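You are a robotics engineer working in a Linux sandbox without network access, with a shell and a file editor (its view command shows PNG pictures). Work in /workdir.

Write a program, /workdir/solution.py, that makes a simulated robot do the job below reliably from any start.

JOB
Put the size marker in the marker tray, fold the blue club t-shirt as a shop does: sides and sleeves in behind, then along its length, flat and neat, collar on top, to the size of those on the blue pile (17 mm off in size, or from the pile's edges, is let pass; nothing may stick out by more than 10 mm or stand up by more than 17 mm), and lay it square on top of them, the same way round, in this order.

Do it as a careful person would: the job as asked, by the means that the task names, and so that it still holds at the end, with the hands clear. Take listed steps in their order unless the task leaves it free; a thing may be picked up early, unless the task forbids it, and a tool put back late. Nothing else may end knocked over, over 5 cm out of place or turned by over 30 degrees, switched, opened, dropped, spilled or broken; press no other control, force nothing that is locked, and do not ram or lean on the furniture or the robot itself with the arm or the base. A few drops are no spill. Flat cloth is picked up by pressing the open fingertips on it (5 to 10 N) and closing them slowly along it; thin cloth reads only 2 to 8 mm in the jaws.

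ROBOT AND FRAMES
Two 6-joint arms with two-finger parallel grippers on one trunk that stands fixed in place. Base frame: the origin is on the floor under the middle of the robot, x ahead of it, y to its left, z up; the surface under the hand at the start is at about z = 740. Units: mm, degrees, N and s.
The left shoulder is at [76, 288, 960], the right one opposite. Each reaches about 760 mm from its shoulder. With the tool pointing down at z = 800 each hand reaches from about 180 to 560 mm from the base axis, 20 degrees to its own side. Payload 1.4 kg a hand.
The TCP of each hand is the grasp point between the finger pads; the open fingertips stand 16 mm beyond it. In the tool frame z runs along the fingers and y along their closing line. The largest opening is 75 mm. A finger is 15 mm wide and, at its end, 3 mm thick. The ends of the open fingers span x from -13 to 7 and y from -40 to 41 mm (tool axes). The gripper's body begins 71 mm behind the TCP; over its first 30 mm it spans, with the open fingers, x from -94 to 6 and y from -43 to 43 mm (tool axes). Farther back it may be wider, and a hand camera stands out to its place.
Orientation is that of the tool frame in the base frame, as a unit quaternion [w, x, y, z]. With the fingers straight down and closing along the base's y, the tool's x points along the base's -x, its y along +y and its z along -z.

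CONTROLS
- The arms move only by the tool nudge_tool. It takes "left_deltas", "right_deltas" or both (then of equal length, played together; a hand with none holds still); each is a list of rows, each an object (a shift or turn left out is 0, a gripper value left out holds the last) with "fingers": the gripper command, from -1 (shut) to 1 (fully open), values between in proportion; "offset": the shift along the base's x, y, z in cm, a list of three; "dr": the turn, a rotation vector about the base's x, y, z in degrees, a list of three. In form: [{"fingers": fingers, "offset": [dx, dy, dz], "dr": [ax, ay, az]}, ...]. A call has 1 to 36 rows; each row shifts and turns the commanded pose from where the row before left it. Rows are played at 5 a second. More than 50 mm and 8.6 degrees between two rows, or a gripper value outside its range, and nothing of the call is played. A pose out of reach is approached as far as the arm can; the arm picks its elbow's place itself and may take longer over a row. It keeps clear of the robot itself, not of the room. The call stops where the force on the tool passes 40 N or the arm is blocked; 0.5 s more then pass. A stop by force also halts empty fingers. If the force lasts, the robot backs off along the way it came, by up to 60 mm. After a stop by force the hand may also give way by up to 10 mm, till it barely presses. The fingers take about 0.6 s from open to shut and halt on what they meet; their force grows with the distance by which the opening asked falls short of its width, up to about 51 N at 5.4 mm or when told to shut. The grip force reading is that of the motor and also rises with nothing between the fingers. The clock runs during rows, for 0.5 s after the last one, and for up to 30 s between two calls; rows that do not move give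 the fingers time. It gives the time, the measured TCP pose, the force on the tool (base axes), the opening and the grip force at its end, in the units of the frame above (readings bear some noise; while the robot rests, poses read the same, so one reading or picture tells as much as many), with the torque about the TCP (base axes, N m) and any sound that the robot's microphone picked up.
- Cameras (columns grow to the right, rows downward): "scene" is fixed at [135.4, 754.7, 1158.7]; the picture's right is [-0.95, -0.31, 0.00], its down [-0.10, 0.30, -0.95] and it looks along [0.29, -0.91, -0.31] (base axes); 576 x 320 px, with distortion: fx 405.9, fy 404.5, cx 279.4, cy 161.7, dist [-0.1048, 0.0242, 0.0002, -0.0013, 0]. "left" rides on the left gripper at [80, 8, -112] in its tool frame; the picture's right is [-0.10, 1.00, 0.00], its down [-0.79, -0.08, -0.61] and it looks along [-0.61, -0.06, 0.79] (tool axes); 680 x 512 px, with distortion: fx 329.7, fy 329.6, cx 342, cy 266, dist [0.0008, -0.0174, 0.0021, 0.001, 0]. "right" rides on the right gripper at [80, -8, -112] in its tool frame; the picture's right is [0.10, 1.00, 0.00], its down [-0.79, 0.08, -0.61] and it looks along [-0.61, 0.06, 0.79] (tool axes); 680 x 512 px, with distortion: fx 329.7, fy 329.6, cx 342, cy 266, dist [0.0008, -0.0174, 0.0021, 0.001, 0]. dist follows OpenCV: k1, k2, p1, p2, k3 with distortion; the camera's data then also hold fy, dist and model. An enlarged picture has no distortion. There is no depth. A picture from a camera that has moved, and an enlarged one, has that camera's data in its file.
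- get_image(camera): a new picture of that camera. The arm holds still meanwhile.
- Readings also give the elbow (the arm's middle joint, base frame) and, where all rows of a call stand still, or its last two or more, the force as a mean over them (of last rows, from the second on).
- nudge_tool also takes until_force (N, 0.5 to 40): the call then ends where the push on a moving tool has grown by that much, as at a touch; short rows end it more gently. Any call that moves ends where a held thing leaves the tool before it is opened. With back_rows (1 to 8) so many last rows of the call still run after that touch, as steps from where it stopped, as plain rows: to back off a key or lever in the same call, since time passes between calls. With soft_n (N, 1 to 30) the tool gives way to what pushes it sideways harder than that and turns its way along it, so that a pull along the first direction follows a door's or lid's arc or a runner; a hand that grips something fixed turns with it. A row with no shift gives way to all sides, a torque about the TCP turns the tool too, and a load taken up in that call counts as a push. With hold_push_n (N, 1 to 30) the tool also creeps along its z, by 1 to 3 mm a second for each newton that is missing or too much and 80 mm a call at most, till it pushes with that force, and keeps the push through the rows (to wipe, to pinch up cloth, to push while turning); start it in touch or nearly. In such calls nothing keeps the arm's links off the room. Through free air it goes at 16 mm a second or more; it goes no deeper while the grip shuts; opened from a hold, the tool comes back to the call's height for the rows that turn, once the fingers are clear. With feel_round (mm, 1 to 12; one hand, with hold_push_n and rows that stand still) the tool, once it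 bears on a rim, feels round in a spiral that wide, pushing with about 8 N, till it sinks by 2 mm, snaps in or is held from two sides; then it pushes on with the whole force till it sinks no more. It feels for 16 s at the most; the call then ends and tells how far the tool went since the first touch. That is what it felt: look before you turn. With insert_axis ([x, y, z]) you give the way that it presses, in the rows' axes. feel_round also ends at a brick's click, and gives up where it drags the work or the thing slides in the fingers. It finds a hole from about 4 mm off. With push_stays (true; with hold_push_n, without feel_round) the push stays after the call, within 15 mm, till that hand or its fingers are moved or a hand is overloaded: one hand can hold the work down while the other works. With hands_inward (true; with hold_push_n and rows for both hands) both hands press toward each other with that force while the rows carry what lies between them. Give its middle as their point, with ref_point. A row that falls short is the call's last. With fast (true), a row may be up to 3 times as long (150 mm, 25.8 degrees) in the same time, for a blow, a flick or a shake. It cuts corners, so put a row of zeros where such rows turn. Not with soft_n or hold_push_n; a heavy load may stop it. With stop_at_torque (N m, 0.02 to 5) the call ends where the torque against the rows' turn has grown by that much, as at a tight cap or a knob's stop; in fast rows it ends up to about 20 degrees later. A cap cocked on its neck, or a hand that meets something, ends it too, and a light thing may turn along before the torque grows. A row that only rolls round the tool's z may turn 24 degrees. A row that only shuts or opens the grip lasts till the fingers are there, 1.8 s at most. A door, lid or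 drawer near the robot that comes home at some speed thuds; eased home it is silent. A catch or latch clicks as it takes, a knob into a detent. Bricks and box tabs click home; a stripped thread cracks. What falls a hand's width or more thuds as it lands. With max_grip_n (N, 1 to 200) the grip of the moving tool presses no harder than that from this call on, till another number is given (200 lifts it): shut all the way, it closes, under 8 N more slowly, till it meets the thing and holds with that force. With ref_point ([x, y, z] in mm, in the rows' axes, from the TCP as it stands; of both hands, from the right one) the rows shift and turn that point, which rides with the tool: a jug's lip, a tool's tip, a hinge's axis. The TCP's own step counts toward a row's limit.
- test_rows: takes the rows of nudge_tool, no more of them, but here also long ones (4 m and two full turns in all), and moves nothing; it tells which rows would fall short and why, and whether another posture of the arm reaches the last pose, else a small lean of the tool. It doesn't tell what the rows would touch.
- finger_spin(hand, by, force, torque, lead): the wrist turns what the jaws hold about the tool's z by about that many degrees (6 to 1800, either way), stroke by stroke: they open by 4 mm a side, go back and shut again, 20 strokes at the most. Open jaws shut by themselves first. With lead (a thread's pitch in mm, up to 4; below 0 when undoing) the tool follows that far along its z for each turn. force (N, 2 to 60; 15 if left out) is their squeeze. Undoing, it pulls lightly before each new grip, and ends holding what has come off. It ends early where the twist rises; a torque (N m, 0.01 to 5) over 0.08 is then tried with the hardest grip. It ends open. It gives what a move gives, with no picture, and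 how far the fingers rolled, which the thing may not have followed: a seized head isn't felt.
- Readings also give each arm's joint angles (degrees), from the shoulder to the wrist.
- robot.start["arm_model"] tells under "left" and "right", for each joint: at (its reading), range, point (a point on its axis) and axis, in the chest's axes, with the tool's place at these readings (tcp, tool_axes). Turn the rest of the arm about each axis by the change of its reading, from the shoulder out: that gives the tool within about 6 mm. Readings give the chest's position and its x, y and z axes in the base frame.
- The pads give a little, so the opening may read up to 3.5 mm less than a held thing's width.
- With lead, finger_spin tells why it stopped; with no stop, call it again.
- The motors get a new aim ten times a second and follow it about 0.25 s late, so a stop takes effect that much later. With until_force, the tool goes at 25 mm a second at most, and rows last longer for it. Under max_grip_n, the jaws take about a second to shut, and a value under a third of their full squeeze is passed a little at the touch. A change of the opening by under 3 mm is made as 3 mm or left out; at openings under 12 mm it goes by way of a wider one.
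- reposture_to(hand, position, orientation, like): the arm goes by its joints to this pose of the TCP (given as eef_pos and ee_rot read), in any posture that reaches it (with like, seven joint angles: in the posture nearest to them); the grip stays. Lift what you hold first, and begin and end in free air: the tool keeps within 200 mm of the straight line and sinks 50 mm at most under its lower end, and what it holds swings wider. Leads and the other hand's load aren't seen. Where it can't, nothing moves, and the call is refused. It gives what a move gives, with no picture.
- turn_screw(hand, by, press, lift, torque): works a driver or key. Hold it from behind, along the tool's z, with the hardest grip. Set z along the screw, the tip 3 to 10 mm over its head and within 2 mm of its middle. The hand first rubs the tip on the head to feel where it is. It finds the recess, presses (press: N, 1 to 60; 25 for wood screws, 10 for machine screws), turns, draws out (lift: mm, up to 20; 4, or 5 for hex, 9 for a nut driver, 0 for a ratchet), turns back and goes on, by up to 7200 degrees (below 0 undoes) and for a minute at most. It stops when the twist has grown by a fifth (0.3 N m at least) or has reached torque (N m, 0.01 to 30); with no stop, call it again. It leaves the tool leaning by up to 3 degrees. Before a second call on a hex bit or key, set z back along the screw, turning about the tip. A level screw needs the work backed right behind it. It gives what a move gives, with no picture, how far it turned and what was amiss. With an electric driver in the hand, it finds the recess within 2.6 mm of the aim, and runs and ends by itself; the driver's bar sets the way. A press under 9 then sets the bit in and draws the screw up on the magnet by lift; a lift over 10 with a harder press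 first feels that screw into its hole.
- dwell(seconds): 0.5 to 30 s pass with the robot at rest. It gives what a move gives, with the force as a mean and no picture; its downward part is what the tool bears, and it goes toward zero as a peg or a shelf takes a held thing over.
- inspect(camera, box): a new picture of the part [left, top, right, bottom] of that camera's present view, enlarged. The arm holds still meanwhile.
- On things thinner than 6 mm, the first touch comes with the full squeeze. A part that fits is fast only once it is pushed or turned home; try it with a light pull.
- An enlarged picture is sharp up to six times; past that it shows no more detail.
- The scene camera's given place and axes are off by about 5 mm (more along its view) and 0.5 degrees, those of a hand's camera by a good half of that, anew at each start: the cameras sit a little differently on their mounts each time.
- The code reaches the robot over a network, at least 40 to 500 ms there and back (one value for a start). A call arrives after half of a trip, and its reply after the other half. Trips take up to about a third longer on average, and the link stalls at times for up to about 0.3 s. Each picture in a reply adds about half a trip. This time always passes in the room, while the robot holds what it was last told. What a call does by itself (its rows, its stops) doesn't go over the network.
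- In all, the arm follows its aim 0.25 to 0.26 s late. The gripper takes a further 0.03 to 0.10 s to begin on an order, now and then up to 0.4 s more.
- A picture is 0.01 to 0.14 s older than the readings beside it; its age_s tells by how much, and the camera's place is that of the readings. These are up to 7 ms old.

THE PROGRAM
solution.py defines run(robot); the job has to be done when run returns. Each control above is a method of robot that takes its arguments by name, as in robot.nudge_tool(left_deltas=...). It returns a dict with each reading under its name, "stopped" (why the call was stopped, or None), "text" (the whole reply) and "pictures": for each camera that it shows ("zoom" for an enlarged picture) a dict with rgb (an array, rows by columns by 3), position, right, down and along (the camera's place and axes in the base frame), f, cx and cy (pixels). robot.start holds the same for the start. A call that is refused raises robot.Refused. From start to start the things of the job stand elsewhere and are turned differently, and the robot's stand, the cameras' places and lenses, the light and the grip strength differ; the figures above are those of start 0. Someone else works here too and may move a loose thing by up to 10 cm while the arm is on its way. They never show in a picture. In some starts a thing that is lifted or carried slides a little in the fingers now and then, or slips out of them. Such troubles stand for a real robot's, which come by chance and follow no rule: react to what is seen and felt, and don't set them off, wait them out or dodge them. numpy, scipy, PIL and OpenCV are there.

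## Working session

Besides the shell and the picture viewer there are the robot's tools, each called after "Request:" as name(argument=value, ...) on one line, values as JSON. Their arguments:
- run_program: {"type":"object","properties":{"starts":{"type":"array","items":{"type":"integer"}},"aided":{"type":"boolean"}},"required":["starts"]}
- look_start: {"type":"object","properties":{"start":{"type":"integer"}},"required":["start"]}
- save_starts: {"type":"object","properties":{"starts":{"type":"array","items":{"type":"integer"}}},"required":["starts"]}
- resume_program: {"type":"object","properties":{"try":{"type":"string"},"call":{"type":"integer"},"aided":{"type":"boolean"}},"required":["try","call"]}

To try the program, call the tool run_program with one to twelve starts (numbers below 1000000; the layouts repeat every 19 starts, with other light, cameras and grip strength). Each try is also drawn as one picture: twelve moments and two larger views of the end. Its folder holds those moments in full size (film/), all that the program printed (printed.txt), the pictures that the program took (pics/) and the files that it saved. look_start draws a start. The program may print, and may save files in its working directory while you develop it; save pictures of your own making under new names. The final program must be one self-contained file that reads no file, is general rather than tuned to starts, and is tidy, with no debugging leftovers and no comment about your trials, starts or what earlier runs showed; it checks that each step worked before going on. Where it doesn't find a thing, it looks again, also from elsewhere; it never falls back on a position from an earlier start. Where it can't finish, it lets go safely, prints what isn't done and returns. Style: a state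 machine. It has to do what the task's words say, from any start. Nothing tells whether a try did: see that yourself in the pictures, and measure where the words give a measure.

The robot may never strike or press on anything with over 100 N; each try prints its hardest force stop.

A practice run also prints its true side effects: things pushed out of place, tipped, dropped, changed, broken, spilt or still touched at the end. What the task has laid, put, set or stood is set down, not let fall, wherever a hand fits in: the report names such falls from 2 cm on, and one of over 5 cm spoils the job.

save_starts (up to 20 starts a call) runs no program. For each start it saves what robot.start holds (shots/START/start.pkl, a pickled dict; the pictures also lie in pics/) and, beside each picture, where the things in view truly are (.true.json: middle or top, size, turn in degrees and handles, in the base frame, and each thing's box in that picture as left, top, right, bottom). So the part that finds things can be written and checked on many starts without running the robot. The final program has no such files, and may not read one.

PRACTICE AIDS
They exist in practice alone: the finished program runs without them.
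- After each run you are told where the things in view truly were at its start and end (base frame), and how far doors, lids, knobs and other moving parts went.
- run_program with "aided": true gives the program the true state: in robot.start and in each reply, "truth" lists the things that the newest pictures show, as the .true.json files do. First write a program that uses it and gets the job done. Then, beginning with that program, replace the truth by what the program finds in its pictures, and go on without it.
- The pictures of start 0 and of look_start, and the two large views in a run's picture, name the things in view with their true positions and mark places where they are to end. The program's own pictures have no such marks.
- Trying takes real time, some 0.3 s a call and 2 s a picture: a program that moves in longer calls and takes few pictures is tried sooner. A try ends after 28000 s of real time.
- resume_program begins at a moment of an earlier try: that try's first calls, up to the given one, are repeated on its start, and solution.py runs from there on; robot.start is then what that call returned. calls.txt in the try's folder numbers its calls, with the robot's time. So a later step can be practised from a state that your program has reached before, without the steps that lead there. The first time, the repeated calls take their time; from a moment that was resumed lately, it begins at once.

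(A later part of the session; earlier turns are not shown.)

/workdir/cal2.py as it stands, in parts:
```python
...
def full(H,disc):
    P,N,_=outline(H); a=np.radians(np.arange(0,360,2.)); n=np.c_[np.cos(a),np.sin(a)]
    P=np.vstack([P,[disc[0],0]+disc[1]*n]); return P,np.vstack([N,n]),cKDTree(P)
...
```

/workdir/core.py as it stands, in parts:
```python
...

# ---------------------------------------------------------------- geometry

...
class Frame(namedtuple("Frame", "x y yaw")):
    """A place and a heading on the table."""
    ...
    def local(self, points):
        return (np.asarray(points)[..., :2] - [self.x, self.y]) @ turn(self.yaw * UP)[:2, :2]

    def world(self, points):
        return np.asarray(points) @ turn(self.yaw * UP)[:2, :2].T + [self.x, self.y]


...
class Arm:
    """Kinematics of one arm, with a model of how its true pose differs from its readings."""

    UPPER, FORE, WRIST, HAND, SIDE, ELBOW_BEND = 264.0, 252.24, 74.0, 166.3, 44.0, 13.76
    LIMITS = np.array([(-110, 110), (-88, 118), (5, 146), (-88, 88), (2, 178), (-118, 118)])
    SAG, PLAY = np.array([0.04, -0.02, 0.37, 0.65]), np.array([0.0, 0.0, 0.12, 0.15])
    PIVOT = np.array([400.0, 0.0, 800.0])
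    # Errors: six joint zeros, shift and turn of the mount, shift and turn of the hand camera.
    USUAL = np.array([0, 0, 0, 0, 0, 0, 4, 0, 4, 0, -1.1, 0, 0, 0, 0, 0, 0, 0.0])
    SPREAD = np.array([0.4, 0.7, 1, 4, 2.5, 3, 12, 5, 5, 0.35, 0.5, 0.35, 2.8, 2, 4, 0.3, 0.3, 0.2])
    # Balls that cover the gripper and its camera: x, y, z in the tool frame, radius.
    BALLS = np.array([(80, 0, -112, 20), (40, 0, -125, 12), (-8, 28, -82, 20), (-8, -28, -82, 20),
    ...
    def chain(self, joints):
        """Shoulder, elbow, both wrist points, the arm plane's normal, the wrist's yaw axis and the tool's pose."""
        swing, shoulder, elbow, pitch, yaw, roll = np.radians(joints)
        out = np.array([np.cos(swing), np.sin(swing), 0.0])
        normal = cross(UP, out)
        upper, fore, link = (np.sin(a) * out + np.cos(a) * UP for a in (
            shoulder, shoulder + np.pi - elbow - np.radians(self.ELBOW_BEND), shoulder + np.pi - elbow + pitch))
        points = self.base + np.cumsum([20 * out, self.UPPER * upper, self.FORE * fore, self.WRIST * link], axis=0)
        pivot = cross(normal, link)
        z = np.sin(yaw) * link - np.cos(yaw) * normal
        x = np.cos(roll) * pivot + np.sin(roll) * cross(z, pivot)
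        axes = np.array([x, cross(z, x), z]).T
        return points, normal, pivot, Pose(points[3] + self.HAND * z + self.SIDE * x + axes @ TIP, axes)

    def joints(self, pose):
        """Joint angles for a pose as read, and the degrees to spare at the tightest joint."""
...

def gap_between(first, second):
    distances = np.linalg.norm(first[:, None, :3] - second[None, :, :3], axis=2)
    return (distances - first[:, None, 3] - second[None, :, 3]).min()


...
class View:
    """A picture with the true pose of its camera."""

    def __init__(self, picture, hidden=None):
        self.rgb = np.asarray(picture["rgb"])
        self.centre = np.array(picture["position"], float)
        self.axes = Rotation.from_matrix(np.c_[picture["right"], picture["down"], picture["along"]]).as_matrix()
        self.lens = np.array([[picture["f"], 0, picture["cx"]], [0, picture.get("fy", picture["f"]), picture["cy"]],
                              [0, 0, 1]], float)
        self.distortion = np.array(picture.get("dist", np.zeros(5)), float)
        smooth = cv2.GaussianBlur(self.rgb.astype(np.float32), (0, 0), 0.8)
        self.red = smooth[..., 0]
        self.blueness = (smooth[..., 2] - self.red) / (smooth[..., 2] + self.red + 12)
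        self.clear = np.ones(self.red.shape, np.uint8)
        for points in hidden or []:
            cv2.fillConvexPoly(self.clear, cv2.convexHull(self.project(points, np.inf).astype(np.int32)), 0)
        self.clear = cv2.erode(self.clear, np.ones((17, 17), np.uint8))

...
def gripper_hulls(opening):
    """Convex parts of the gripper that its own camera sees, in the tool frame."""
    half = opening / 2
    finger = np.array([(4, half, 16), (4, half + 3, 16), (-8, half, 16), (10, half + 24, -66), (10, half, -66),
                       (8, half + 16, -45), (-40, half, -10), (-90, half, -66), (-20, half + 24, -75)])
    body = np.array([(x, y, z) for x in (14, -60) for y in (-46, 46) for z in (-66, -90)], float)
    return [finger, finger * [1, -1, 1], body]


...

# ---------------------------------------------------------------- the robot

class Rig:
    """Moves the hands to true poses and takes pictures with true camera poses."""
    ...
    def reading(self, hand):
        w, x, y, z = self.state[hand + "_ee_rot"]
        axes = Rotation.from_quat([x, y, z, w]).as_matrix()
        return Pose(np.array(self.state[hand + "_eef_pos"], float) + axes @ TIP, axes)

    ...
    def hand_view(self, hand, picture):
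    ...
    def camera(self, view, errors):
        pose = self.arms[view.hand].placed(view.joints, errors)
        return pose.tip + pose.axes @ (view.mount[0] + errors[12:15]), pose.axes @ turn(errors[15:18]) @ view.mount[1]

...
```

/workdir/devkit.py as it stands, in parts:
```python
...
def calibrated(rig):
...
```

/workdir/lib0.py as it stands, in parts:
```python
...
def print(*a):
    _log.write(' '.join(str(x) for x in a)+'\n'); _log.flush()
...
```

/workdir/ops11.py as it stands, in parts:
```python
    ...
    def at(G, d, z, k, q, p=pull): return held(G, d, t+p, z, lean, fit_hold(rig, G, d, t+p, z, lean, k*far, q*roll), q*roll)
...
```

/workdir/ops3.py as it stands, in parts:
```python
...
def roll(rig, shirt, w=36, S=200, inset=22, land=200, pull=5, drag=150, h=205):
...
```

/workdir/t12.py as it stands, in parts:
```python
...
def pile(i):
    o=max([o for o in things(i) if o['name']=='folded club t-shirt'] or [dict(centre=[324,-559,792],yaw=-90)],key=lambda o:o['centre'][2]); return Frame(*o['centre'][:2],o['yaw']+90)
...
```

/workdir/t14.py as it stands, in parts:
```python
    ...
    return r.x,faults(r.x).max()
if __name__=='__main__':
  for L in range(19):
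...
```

View /workdir/tmp/a.png

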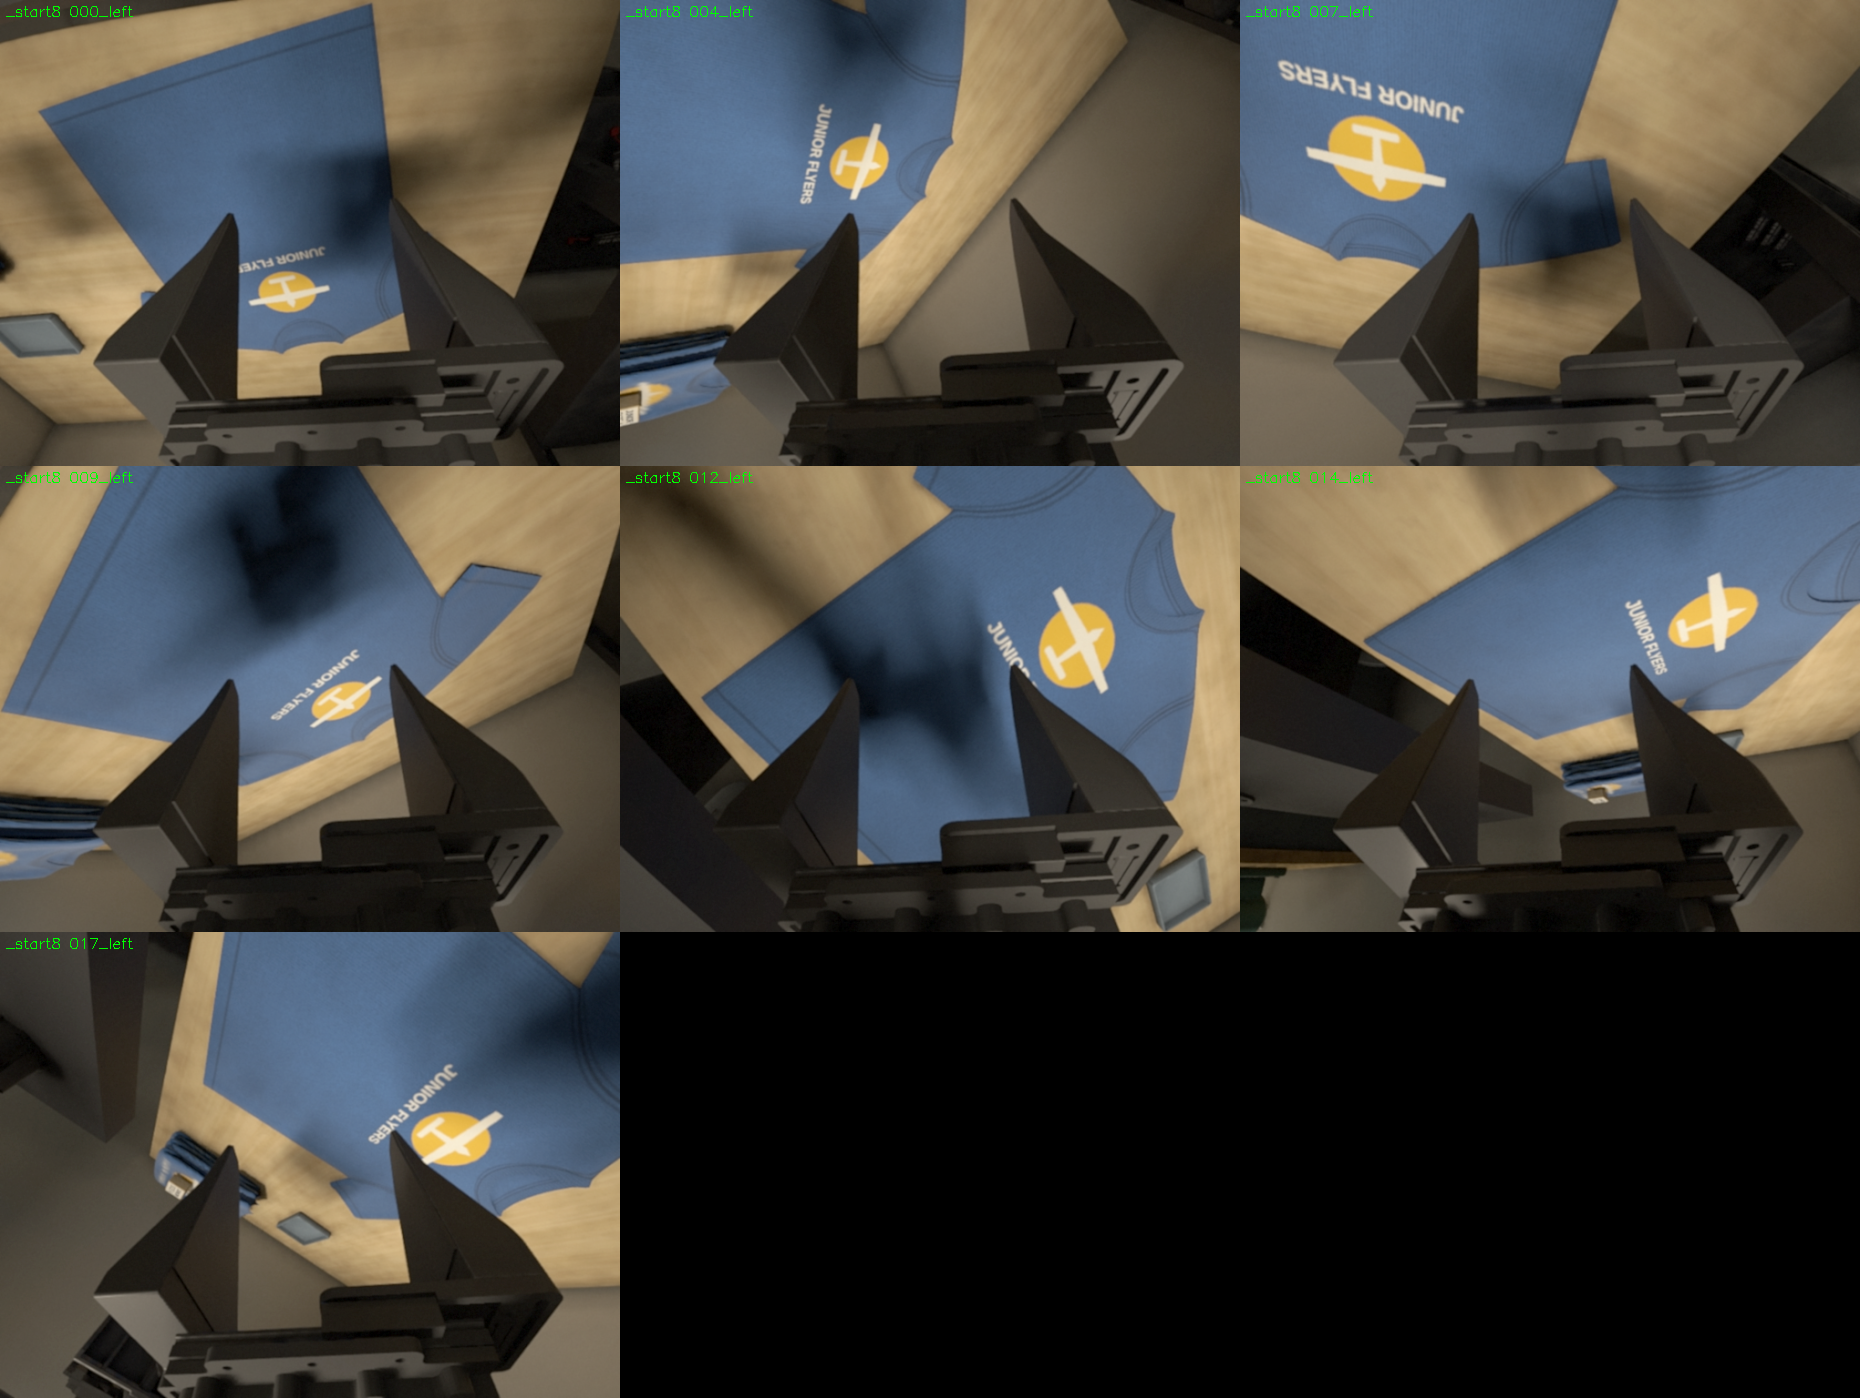

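View /workdir/tmp/b.png

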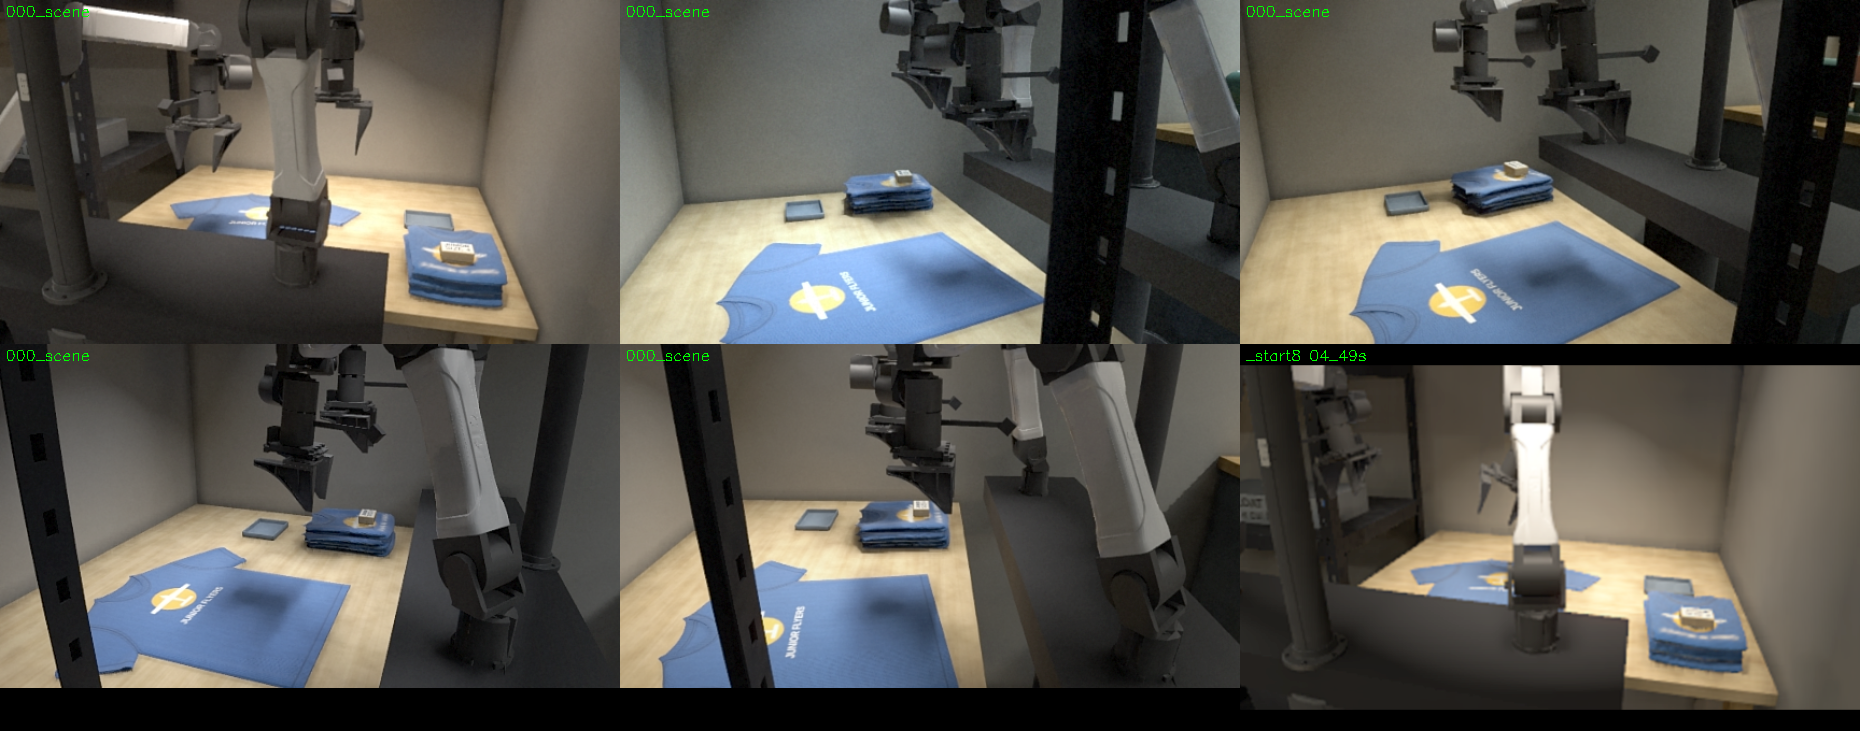

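```bash
cd /workdir
python3 - <<'E'
src=open('/workdir/core.py').read()
a=src.index('# ---------------------------------------------------------------- geometry'); b=src.index('def gap_between')
head='''"""Puts the size marker in its tray, folds the club t-shirt as a shop does and lays it on the pile.

The flat shirt first serves as a measure by which both arms and their cameras are calibrated. Each side of it is
then pinched up along its fold line and laid down again, so that side and sleeve come to lie behind. The strip is
pinched across its middle and lifted till it hangs doubled, and is laid on the pile with the collar on top.
"""
from collections import Counter, namedtuple

import cv2
import numpy as np
from scipy import optimize
from scipy.ndimage import map_coordinates
from scipy.spatial import cKDTree
from scipy.spatial.transform import Rotation

UP = np.array([0.0, 0.0, 1.0])
HANDS = ("left", "right")
SIDE = {"left": 1, "right": -1}
OPEN = 75.0

# Heights of the table, of flat cloth, of folded edges and of the pile.
TABLE_Z, CLOTH_Z, FOLDED_Z, PILE_Z = 740.0, 743.0, 749.0, 802.0

# Half the outline of the shirt lying flat, as (toward the collar, to the left) from its middle, and its printed disc.
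HEM, COLLAR = -226.0, 227.3
HALF_OUTLINE = np.array([(HEM, 0), (HEM, 166.5), (38, 166.6), (22.6, 203.7), (113.4, 260.9), (124.5, 252.9),
                         (157.2, 197.3), (181, 153.1), (203.4, 96.9), (214.9, 68.2), (COLLAR, 54.2),
                         (216.1, 36.1), (210.9, 0)])
OUTLINE = np.vstack([HALF_OUTLINE, (HALF_OUTLINE * [1, -1])[-2:0:-1]])
DISC_ALONG, DISC_RADIUS = 83.8, 42.3

# Sizes along and across, as seen from the robot.
PILE_SIZE, MARKER_SIZE, TRAY_SIZE = (229.0, 189.0), (38.0, 60.0), (90.0, 120.0)
MARKER_HEIGHT, TRAY_FLOOR_Z, TRAY_RIM_Z = 20.0, 744.0, 756.0


class Trouble(Exception):
    """A step that could not be done."""


'''
body=src[a:b].replace("UPPER, FORE, WRIST, HAND, SIDE, ELBOW_BEND","UPPER, FORE, WRIST, HAND, OFFSET, ELBOW_BEND").replace("self.SIDE","self.OFFSET")
open('/workdir/m1_base.py','w').write(head+body)
E
cat > m2_vision.py <<'E'
# ---------------------------------------------------------------- pictures

WOOD = -0.23  # the blueness of the table, to which each picture's colour cast is brought


class View:
    """A picture with the true pose of its camera."""

    def __init__(self, picture, hidden=()):
        self.centre = np.array(picture["position"], float)
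        self.axes = Rotation.from_matrix(np.c_[picture["right"], picture["down"], picture["along"]]).as_matrix()
        self.lens = np.array([[picture["f"], 0, picture["cx"]], [0, picture.get("fy", picture["f"]), picture["cy"]],
                              [0, 0, 1]], float)
        self.distortion = np.array(picture.get("dist", np.zeros(5)), float)
        self.rgb = np.asarray(picture["rgb"])
        self.red, _, blue = cv2.split(cv2.GaussianBlur(self.rgb.astype(np.float32), (0, 0), 0.8))
        self.blueness = (blue - self.red) / (blue + self.red + 12)
        wood = self.blueness[(np.abs(self.blueness - WOOD) < 0.11) & (self.red > 0.6 * np.percentile(self.red, 98))]
        if len(wood) > 3000:
            self.blueness += WOOD - np.median(wood)
        self.clear = np.ones(self.red.shape, np.uint8)
        for points in hidden:
            cv2.fillConvexPoly(self.clear, cv2.convexHull(self.project(points, np.inf).astype(np.int32)), 0)
        self.clear = cv2.erode(self.clear, np.ones((17, 17), np.uint8))

    def project(self, points, widest=2.2):
        x, y, z = np.moveaxis((np.asarray(points, float) - self.centre) @ self.axes, -1, 0)
        x, y = x / np.maximum(z, 1), y / np.maximum(z, 1)
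        square = np.minimum(x * x + y * y, 2.2)
        outside = (z <= 1) | (x * x + y * y > widest)
        k1, k2, p1, p2, k3 = self.distortion
        radial = 1 + square * (k1 + square * (k2 + square * k3))
        x, y = (x * radial + 2 * p1 * x * y + p2 * (square + 2 * x * x),
                y * radial + 2 * p2 * x * y + p1 * (square + 2 * y * y))
        pixels = np.stack([x, y], -1) * np.diag(self.lens)[:2] + self.lens[:2, 2]
        pixels[outside] = -1e4
        return pixels

    def rays(self, pixels):
        flat = cv2.undistortPoints(np.asarray(pixels, float).reshape(-1, 1, 2), self.lens, self.distortion)[:, 0]
        return np.c_[flat, np.ones(len(flat))]

    def on_plane(self, pixels, z):
        return hit_plane(self.centre, self.rays(pixels) @ self.axes.T, z)

    def sample(self, kind, points):
        """What `kind` makes of the picture, at a grid of points in the room; 0 where they aren't seen."""
        pixels = self.project(points).astype(np.float32)
        return cv2.remap(np.float32(kind(self)) * self.clear, pixels[..., 0], pixels[..., 1], cv2.INTER_LINEAR)

    # Kinds of surface: 1 where the picture shows one, -1 where it shows what lies round it, else 0.

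    def cloth(self):
        return 1.0 * (self.blueness > 0.16) - (self.blueness < WOOD + 0.07)

    def table(self):
        return 1.0 * (self.blueness < WOOD + 0.05) - ((self.blueness > WOOD + 0.07) & (self.blueness < 0.16))

    def tray(self):
        return 1.0 * (np.abs(self.blueness - 0.08) < 0.11) - (self.blueness < WOOD + 0.07)

    def label(self):
        white = (np.abs(self.blueness + 0.05) < 0.09) & (self.red > 0.75 * cv2.dilate(self.red, np.ones((15, 15))))
        white &= self.red > 0.3 * np.percentile(self.red, 98)
        return 2.0 * white - 1

    def cloth_edges(self):
        """Pixels where blue cloth borders on wood or yellow print, the directions out of the cloth, and which are print."""
        mask = cv2.morphologyEx((self.blueness > 0.1).astype(np.uint8), cv2.MORPH_OPEN, np.ones((3, 3)))
        contours = [c[:, 0].astype(float) for c in cv2.findContours(mask, cv2.RETR_LIST, cv2.CHAIN_APPROX_NONE)[0]
                    if len(c) >= 60]
        if not contours:
            return np.zeros((0, 2)), np.zeros((0, 2)), np.zeros(0, bool)
        pixels = np.vstack([c[::2] for c in contours])
        normals = np.vstack([(np.roll(c, -3, 0) - np.roll(c, 3, 0))[::2, ::-1] * [-1, 1] for c in contours])
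        normals /= np.linalg.norm(normals, axis=1)[:, None] + 1e-9
        across = (pixels[:, None] + np.arange(-5, 5.1, 0.5)[:, None] * normals[:, None])[..., ::-1].transpose(2, 0, 1)
        blueness, red = (map_coordinates(image, across, order=1, mode="nearest") for image in (self.blueness, self.red))
        good = ((blueness[:, 0] > 0.18) & (blueness[:, -1] < -0.14) & (red[:, -1] > 1.4 * red[:, 0])
                & (map_coordinates(self.clear, across, order=0).min(axis=1) > 0))
        outside = np.clip((red - red[:, :1]) / (red[:, -1:] - red[:, :1] + 1e-6), 0, 1).sum(axis=1)
        pixels = pixels + (5.25 - 0.5 * outside)[:, None] * normals
        return pixels[good], normals[good], blueness[good, -1] < WOOD - 0.13

    def edges(self, z, print_z):
        """The cloth's edges as points on the table's plan, with their outward normals."""
        pixels, normals, printed = self.cloth_edges()
        if not len(pixels):
            return pixels, normals
        heights = np.where(printed, print_z, z)
        points = self.on_plane(pixels, heights)[:, :2]
        normals = (self.on_plane(pixels + normals[:, ::-1] * [1, -1], heights)[:, :2] - points)[:, ::-1] * [1, -1]
        return points, normals / (np.linalg.norm(normals, axis=1)[:, None] + 1e-9)


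def hit_plane(centre, directions, z):
    return centre + directions * ((z - centre[2]) / np.minimum(directions[:, 2], -1e-3))[:, None]


def plan(views, kind, frame, along, across, z):
    """What the views show of a kind of surface on a level grid: rows run along the frame, columns across it."""
    flat = frame.world(np.stack(np.meshgrid(along, across, indexing="ij"), -1))
    grid = np.dstack([flat, np.full(flat.shape[:2], z)])
    return np.clip(sum(view.sample(kind, grid) for view in views), -1, 1)


def gripper_hulls(opening):
    """Convex parts of the gripper that its own camera sees, in the tool frame."""
    half = opening / 2
    finger = np.array([(4, half, 16), (4, half + 3, 16), (-8, half, 16), (10, half + 24, -66), (10, half, -66),
                       (8, half + 16, -45), (-40, half, -10), (-90, half, -66), (-20, half + 24, -75)])
    body = np.array([(x, y, z) for x in (14, -60) for y in (-46, 46) for z in (-66, -90)], float)
    return [finger, finger * [1, -1, 1], body]


# ---------------------------------------------------------------- finding things

def rectangle(size):
    return np.array([(1, 1), (1, -1), (-1, -1), (-1, 1)]) * size / 2


def match(views, kind, outline, rim, z, around, reach, cell, yaws):
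    """The place within reach at which an outline best covers a kind of surface and its rim doesn't, with a score."""
    half = int((np.linalg.norm(outline, axis=1).max() + rim) / cell) + 1
    steps = cell * np.arange(-half - int(reach / cell), half + int(reach / cell) + 1)
    seen = plan(views, kind, Frame(*around[:2], 0), steps, steps, z)
    best = (-np.inf, None)
    for yaw in yaws:
        shape = np.zeros((2 * half + 1,) * 2, np.uint8)
        corners = Frame(0, 0, yaw).world(outline)[:, ::-1] / cell + half
        cv2.fillPoly(shape, [np.round(16 * corners).astype(int)], 1, shift=4)
        ring = cv2.dilate(shape, cv2.getStructuringElement(cv2.MORPH_ELLIPSE, (2 * int(rim / cell) + 1,) * 2)) - shape
        score = cv2.matchTemplate(seen, np.float32(shape / shape.sum() - ring / ring.sum()) / 2, cv2.TM_CCORR)
        row, column = np.unravel_index(score.argmax(), score.shape)
        if score[row, column] > best[0]:
            best = (score[row, column], Frame(around[0] + steps[half + row], around[1] + steps[half + column], yaw))
    return best[1], best[0]


def match_shirt(views):
    return match(views, View.cloth, OUTLINE, 40, CLOTH_Z, (450, 0), 440, 8, range(-180, 180, 5))


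Table = namedtuple("Table", "near far right left")


def find_table(views, middle):
    """The table's edges round a point on it."""
    def extent(steps, profile):
        total, centre = np.cumsum(profile), len(steps) // 2
        return steps[total[:centre].argmin()], steps[centre + total[centre:].argmax()]

    steps, band = np.arange(-900, 900, 2.0), np.arange(-120, 120, 6.0)
    frame = Frame(*middle[:2], 0)
    return Table(*extent(frame.x + steps, plan(views, View.table, frame, steps, band, TABLE_Z).mean(axis=1) - 0.02),
                 *extent(frame.y + steps, plan(views, View.table, frame, band + 120, steps, TABLE_Z).mean(axis=0) - 0.02))
E
cat > t22.py <<'E'
import pickle,glob,json,os
exec(open('m1_base.py').read()); exec(open('m2_vision.py').read())
src=open('core.py').read(); exec(src[src.index('# ---------------------------------------------------------------- the robot'):])
np.set_printoptions(precision=1,suppress=True,linewidth=200)
class R: pass
def load(f):
    d=pickle.load(open(f,'rb')); r=R(); r.start=d['state']; g=Rig(r); g.arms['right'].errors=d['errors']; v=g.hand_view('right',d['picture']); v.d=d; return v
def flat(v,F,R,z,s):
    st=np.arange(R,-R,-s); P=F.world(np.stack(np.meshgrid(st,st,indexing='ij'),-1)); G=np.dstack([P,np.full(P.shape[:2],z)]); px=v.project(G).astype(np.float32)
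    return cv2.remap(v.rgb,px[...,0],px[...,1],cv2.INTER_LINEAR),G
if __name__=='__main__':
  rows=[]
  for s in (14,5,0,11,2,1):
    ims=[]
    for n,key,R_,z,kind in (('m1','marker',70,822,View.label),('t2','tray',100,756,View.label),('t1','tray',100,756,View.tray),('p1','pile',190,802,View.cloth)):
        v=load(f'runs/030_start{s}/{n}.pkl'); im,G=flat(v,Frame(*v.d[key]),R_,z,R_/110); k=v.sample(kind,G)
        ims+=[im[...,::-1],np.repeat((127+127*k).astype(np.uint8)[...,None],3,2)]
    rows.append(np.hstack([i[:220,:220] for i in ims]))
  cv2.imwrite('tmp/a.png',np.vstack(rows))
E
python3 t22.py
```

```text
(no output)
```

View /workdir/tmp/a.png

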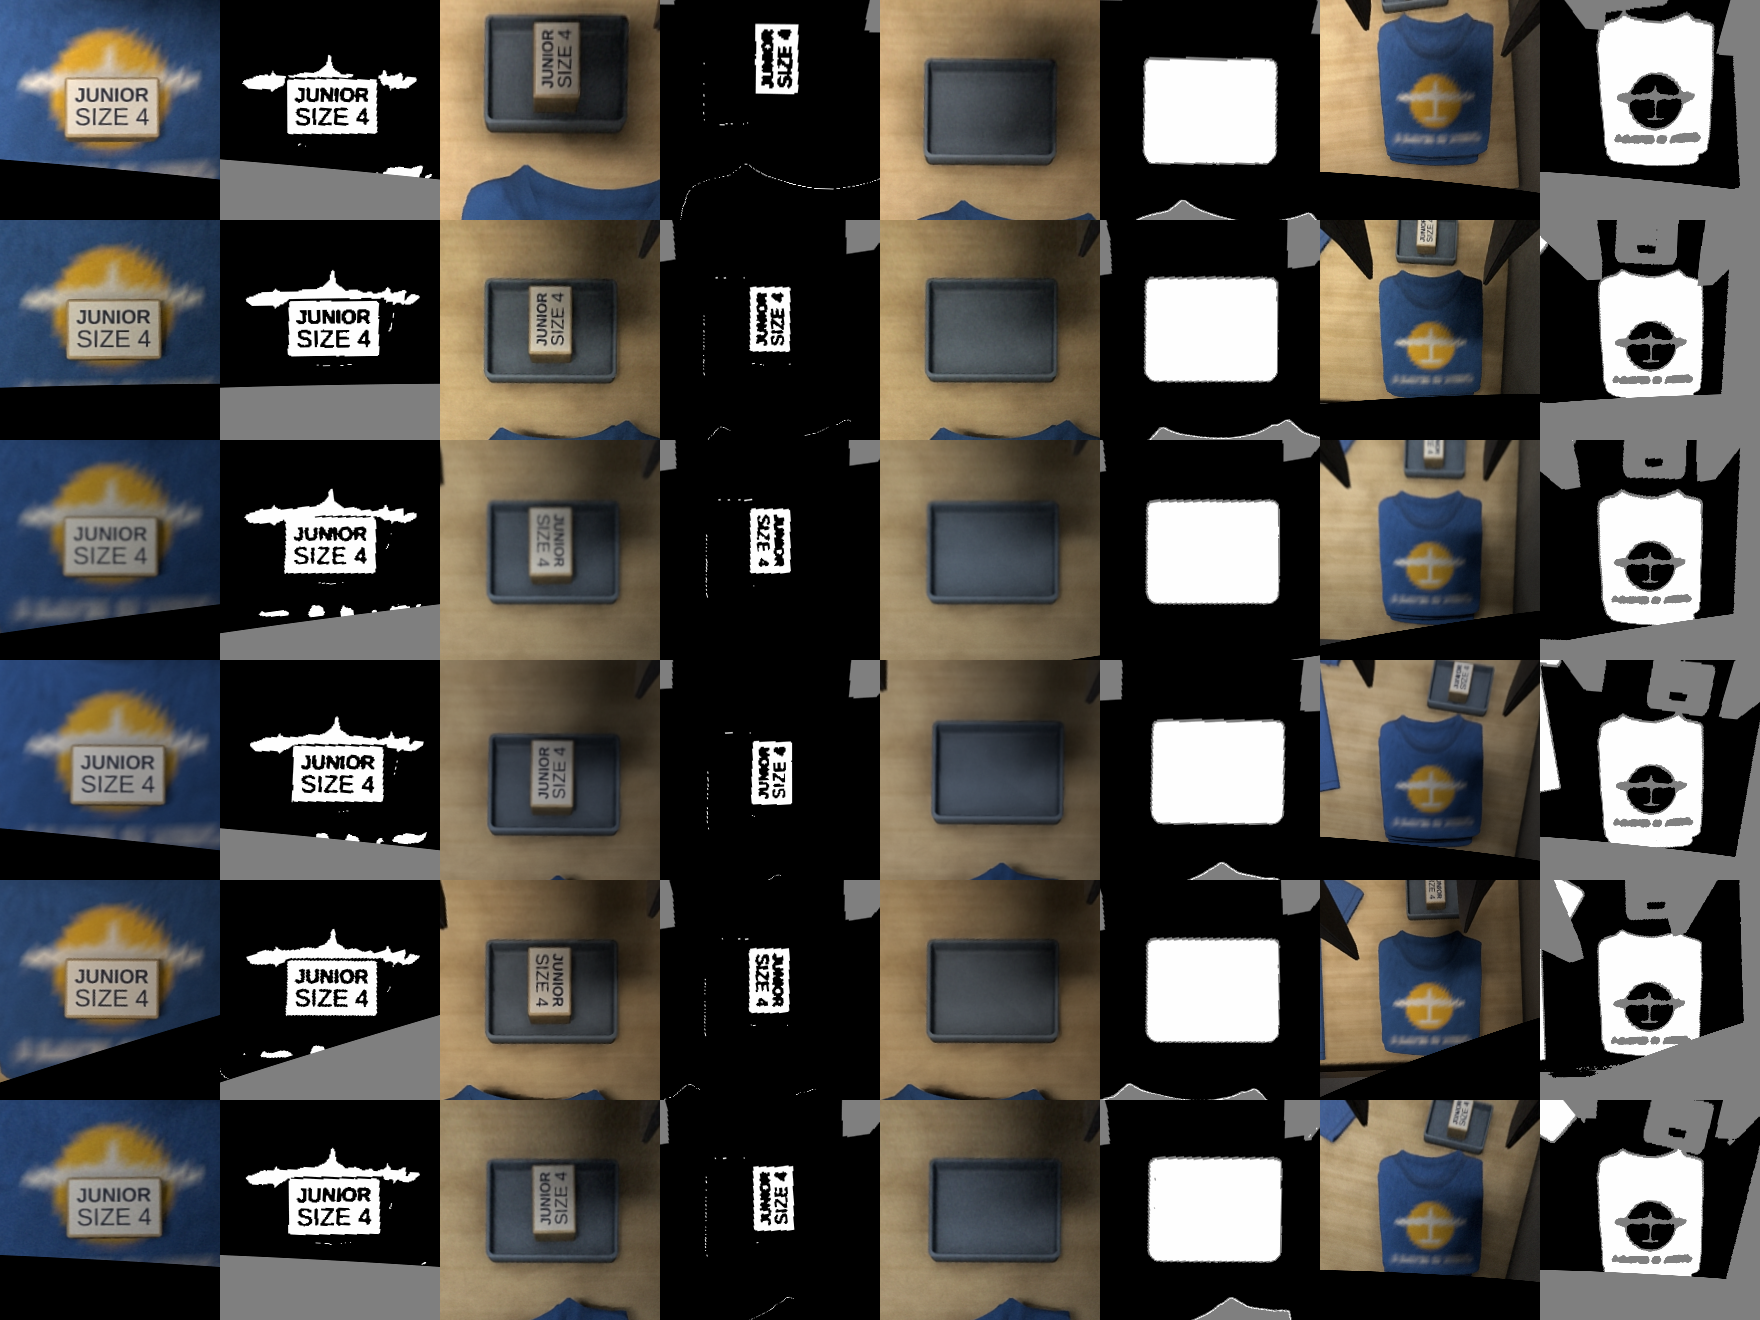

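```bash
cd /workdir && cat > t23.py <<'E'
exec(open('t22.py').read().split("if __name__")[0])
im=np.full((900,1500,3),255,np.uint8); cols=[(255,0,0),(0,160,0),(0,0,255),(200,0,200),(0,160,160),(160,160,0),(0,0,0),(255,128,0),(120,120,120)]
for k,s in enumerate((14,5,6,0,1,10,11,15,2)):
    v=load(f'runs/030_start{s}/p1.pkl'); F=Frame(*v.d['pile']); P,N=v.edges(796,802); L=F.local(P); pr=v.cloth_edges()[2]
    d=L[pr&(np.hypot(L[:,0]+25,L[:,1])<60)]; A=np.c_[2*d,np.ones(len(d))]
    for it in range(3):
        x=np.linalg.lstsq(A,(d**2).sum(1),rcond=None)[0]; r=np.sqrt(x[2]+x[:2]@x[:2]); ok=np.abs(np.hypot(*(d-x[:2]).T)-r)<3; d,A=d[ok],A[ok]
    print(s,'cam',np.r_[F.local(v.centre),v.centre[2]],'disc',x[:2],round(r,1),len(d), 'table',np.array(find_table([v],F.at(0,0))),'wall',round(v.d['wall']))
    for p in L[(np.abs(L)<140).all(1)]:
        cv2.circle(im,(int(375-2.6*p[1]),int(450-2.6*p[0])),1,cols[k],-1); q=p-x[:2]+[-28,0]; cv2.circle(im,(int(1125-2.6*q[1]),int(450-2.6*q[0])),1,cols[k],-1)
for c in (375,1125):
    cv2.rectangle(im,(int(c-2.6*94.5),int(450-2.6*114.5)),(int(c+2.6*94.5),int(450+2.6*114.5)),(0,0,0),1)
    for t in range(-120,121,20): cv2.putText(im,str(t),(c-340,int(450-2.6*t)+4),0,.4,(0,0,0)); cv2.putText(im,str(t),(int(c-2.6*t)-10,90),0,.4,(0,0,0)); im[int(450-2.6*t),c-310:c+310:5]=0; im[100:800:5,int(c-2.6*t)]=0
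cv2.imwrite('tmp/a.png',im)
E
python3 t23.py
```

```text
14 cam [-192.3   23.2 1118. ] disc [13.5 -8.2] 45.1 29 table [ 260.9 1116.9 -586.6 -116.6] wall -555
5 cam [-140.9   -6.1 1101.8] disc [-26.8  -0.9] 42.1 40 table [ 224.7  800.7 -455.8   -3.8] wall -455
6 cam [-133.2  -27.5 1099.6] disc [-28.5  -1.1] 42.0 37 table [ 242.4  832.4 -451.5    2.5] wall -451
0 cam [-203.6  -17.8 1127.3] disc [-27.1   0.7] 42.2 44 table [ 200.5  888.5 -450.6  489.4] wall -451
1 cam [-194.1   20.8 1124.1] disc [-26.5  -0.1] 42.3 46 table [ 311.3  883.3 -455.1  -13.1] wall -453
10 cam [-201.4  -28.8 1123.3] disc [-30.4   0.8] 41.7 54 table [ 207.2  863.2 -497.2  -99.2] wall -498
11 cam [-205.3   26.9 1131.6] disc [-32.8  -1.4] 41.9 53 table [ 216.5  860.5 -505.3  -53.3] wall -501
15 cam [-207.5   13.4 1132.8] disc [-28.1  -0.1] 42.1 47 table [ 200.  876. -506.  -76.] wall -503
2 cam [ -91.8  -18.7 1112.1] disc [-28.3   2. ] 42.0 31 table [ 218.3  718.3 -451.6  488.4] wall -452
```

View /workdir/tmp/a.png

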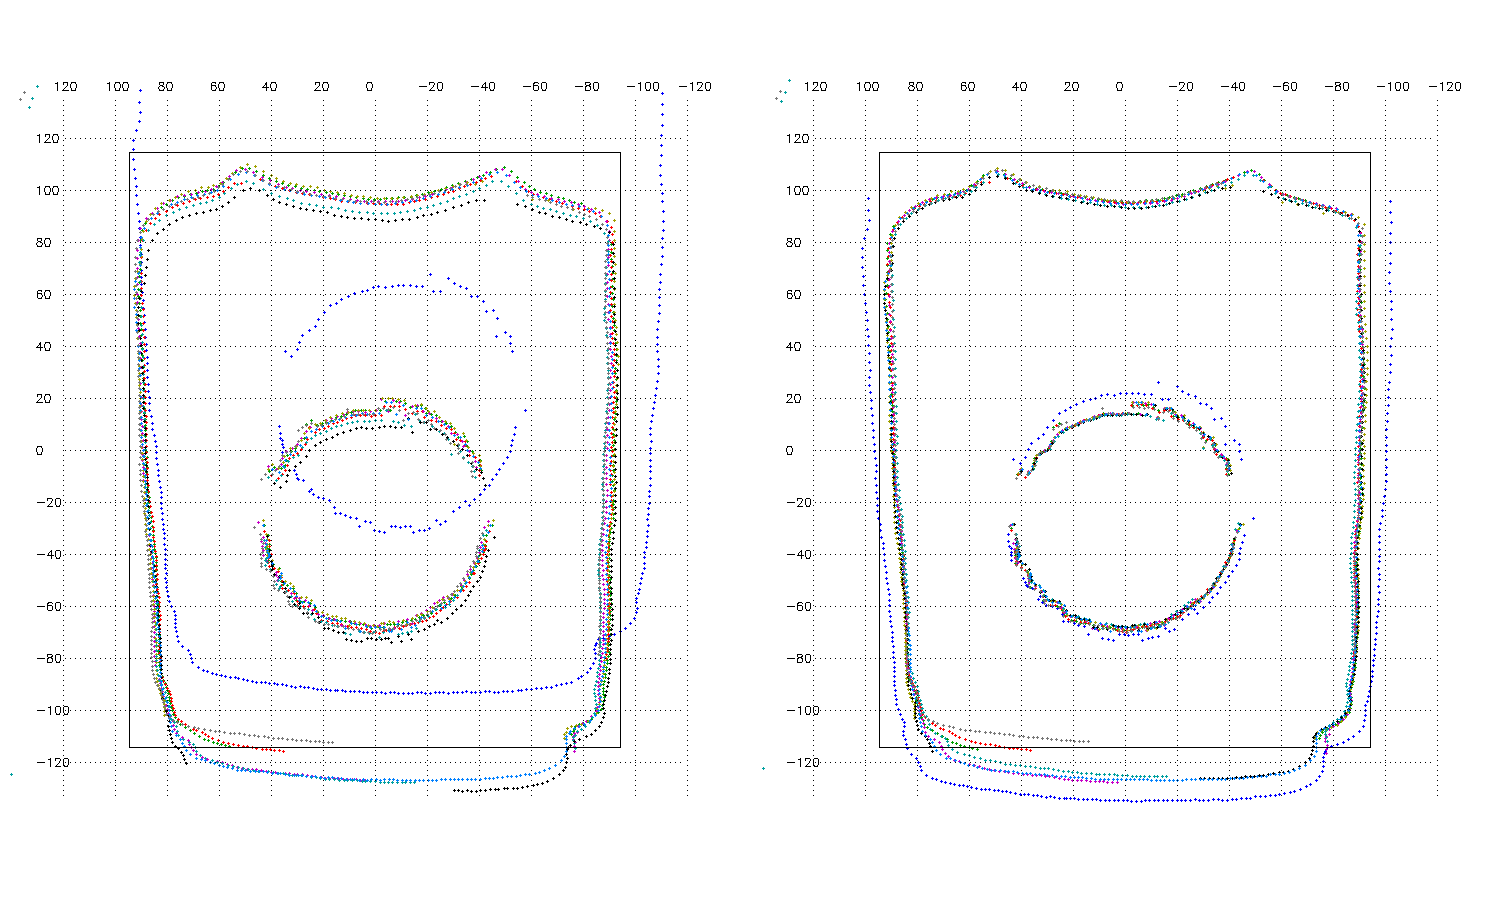

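```bash
cd /workdir && cat > t24.py <<'E'
exec(open('t22.py').read().split("if __name__")[0])
for s in (14,5,8,15):
  for n in ('m1','t1','t2','p1','p2','p3'):
    d=pickle.load(open(f'runs/030_start{s}/{n}.pkl','rb')); r=R(); r.start=d['state']; g=Rig(r); print(s,n,np.array(d['state']['right_joint angles']),g.arms['right'].joints(g.reading('right'))[0], d['picture'].get('age_s'), d['errors'][:6] if n=='m1' else '')
E
python3 t24.py; grep -v truth runs/030_start14/log.txt | sed -n 1,32p | cut -c1-150
```

```text
14 m1 [-15.4  18.8   0.   83.5  74.7  90.3   2.3] [-15.4  18.8  96.4  74.6  89.8   2.3] 0.02 [-0.1  0.2  0.3 -4.1 -0.9 -0.5]
14 t1 [-7.9 45.3  0.  51.1 71.4 89.5  1.2] [ -7.9  45.2 128.8  71.4  90.5   1.3] 0.038 
14 t2 [-7.9 44.1  0.  52.2 71.8 88.9 -0.3] [ -7.9  44.  127.7  71.8  91.1  -0.3] 0.037 
14 p1 [-15.3  -2.2   0.   95.3  76.8  89.9   2.4] [-15.3  -2.1  84.8  76.8  90.1   2.5] 0.044 
14 p2 [-7.6 -7.8  0.  98.8 77.9 89.4  0.3] [-7.6 -7.8 81.2 77.9 90.6  0.3] 0.033 
14 p3 [-17.3  -3.6   0.   95.5  77.2  88.1  -1.1] [-17.3  -3.6  84.5  77.2  91.9  -1.1] 0.034 
5 m1 [  0.2   1.    0.  104.5  71.6  87.8   1.9] [ 0.2  0.9 75.5 71.5 92.2  1.8] 0.035 [-0.2  0.6  0.4  2.8 -0.8 -0.1]
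5 t1 [ 3.  25.3  0.  82.2 62.5 89.3  0.8] [ 3.  25.3 97.8 62.5 90.7  0.7] 0.028 
5 t2 [ 3.1 25.6  0.  82.3 60.8 89.7  0.6] [ 3.1 25.7 97.7 60.8 90.3  0.6] 0.021 
5 p1 [ -0.7 -15.8   0.  113.3  73.3  89.1  -0.3] [ -0.7 -15.9  66.7  73.3  90.9  -0.3] 0.025 
5 p2 [ 15.1 -14.8   0.  112.6  72.5  88.6   0. ] [ 15.  -14.7  67.4  72.6  91.5  -0.1] 0.05 
5 p3 [ -1.9 -15.4   0.  113.4  72.7  88.1  -2.2] [ -1.8 -15.4  66.7  72.7  91.8  -2.2] 0.031 
8 m1 [-46.4  22.4   0.   77.   72.1  89.5   2.2] [-46.4  22.4 103.   72.1  90.6   2.2] 0.102 [-0.1  0.1  0.2  0.  -0.9 -2.2]
8 t1 [-26.7  43.3   0.   53.7  74.8  90.    3.6] [-26.7  43.3 126.3  74.8  89.9   3.6] 0.091 
8 t2 [-26.8  44.3   0.   51.7  76.8  88.7   1.6] [-26.8  44.3 128.3  76.8  91.3   1.6] 0.107 
8 p1 [-47.6   0.8   0.   90.   73.6  90.5   4.4] [-47.6   0.7  90.   73.5  89.6   4.4] 0.112 
8 p2 [-47.3   1.5   0.   89.8  72.1  91.6   2. ] [-47.3   1.5  90.2  72.1  88.4   2.1] 0.086 
8 p3 [-49.2  -1.    0.   92.5  72.1  87.5   0.3] [-49.3  -1.1  87.4  72.1  92.6   0.2] 0.099 
15 m1 [-3.4  9.3  0.  95.8 75.8 89.9  1.5] [-3.4  9.3 84.3 75.8 90.1  1.5] 0.035 [-0.2  0.2  0.5  0.5 -0.3  0.4]
15 t1 [-3.1 42.2  0.  56.6 72.4 89.9 -0.9] [ -3.1  42.  123.2  72.2  90.1  -0.9] 0.028 
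15 t2 [-3.1 42.1  0.  56.3 72.9 89.1 -1.6] [ -3.   42.  123.4  72.8  90.8  -1.6] 0.05 
15 p1 [ -3.5 -22.8   0.  108.6  79.8  90.1   0.6] [ -3.5 -22.7  71.4  79.9  89.9   0.5] 0.028 
15 p2 [  8.3 -23.9   0.  109.2  79.7  89.5  -0.2] [  8.3 -23.9  70.8  79.7  90.6  -0.2] 0.051 
15 p3 [ -6.3 -23.5   0.  109.2  79.1  88.3  -3. ] [ -6.3 -23.5  70.8  79.1  91.6  -3. ] 0.047 
VARIANT 3
left [ 0.3  0.2 -0.1  1.3 -2.6 -1.9 19.8  1.3  0.7  0.1 -0.9  0.1  7.7 -0.6 -5.5  0.1  0.   0. ]
right [ -0.1   0.2   0.3  -4.1  -0.9  -0.5 -11.8  -1.3   6.7   0.2  -0.8  -0.1  -3.3  -1.3   1.9   0.2  -0.3   0. ]
shirt [532.6  44.8   9.3] [ 8.3 -7.  -0.6]
KIND 1 wall 156
1 [park] t=2.4 rt=1  | l [332.7 297.3 998.5] F[-1  0 -2] w75.0 g0.1
2 [look] t=4.1 rt=1  | r [ 380.9 -397.3  960.4] F[-2  1 -1] w75.0 g0.0
4 [look] t=5.8 rt=1  | r [ 530.4 -371.   924. ] F[-4  1 -2] w75.0 g0.1
7 [park] t=7.1 rt=1  | l [ 329.9  299.1 1000. ] F[-1  1 -1] w75.0 g0.0
8 [above] t=10.8 rt=2  | r [ 346.2 -391.5  831. ] F[-1  0  1] w61.9 g0.1
9 [near] t=11.8 rt=1  | r [ 354.3 -392.9  807.5] F[-1  0  1] w61.9 g0.1
    aim (array([ 352. , -393.2,  808. ]), array([ 2.4,  0.2, -0.5]))
10 [near] t=14.3 rt=2  | r [ 356.2 -393.9  807. ] F[-1  0  1] w37.6 g16.8
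   tight carry [  6.8 -28.5 516.4 147. ]
11 [carry] t=18.7 rt=5  | r [ 605.5 -386.1  779.3] F[0 1 0] w37.6 g16.5
12 [set] t=20.0 rt=1  | r [ 614.1 -383.   748.6] F[0 0 1] w37.6 g16.6
13 [set] t=21.0 rt=1  | r [ 613.3 -383.   747.5] F[3 0 4] w57.6 g0.1
   tight up [  6.7 -23.  519.1 213.5]
14 [up] t=22.3 rt=1  | r [ 613.6 -383.   833.8] F[ 1  0 -1] w57.6 g0.1
   tight look [  6.7   0.3 519.  216.8]
15 [look] t=23.9 rt=1  | r [ 525.5 -369.2  928. ] F[-5  0 -1] w74.7 g0.1
17 [look] t=26.0 rt=1  | r [ 315.8 -377.9 1016.3] F[ 0  0 -1] w74.7 g0.1
PILE start [0, 0, 792, 0] [6, 1, 771, 1] [1, -7, 750, -1]
19 [wall] t=30.2 rt=2  | r [ 323.3 -378.9  903. ] F[0 0 0] w74.7 g0.0
20 [touch] t=34.5 rt=2 stopped in row 18 (right hand): the force on the tool changed by as mu | r [ 328.1 -452.6  898.4] F[2 0 1] w74.7 g0.0
TOUCH 0 tip to wall 102.42894505615493 ball gap 0.43065994402843444
21 [back] t=35.6 rt=1  | r [ 334.3 -383.3  900.1] F[2 0 0] w74.7 g0.1
22 [wall] t=36.9 rt=1  | r [ 330.3 -340.9  900.8] F[-2  0  0] w74.7 g0.1
   tight touch [  6.8  -1.2 511.6 160.8]
23 [touch] t=41.0 rt=2 stopped in row 17 (right hand): the force on the tool changed by as mu | r [ 330.5 -408.3  900.4] F[0 0 0] w74.7 g0.0
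TOUCH 20 tip to wall 146.7538239992491 ball gap 3.5437292898490114
24 [back] t=42.0 rt=1  | r [ 327.  -343.5  899.4] F[ 2 -1  0] w74.7 g0.0
```

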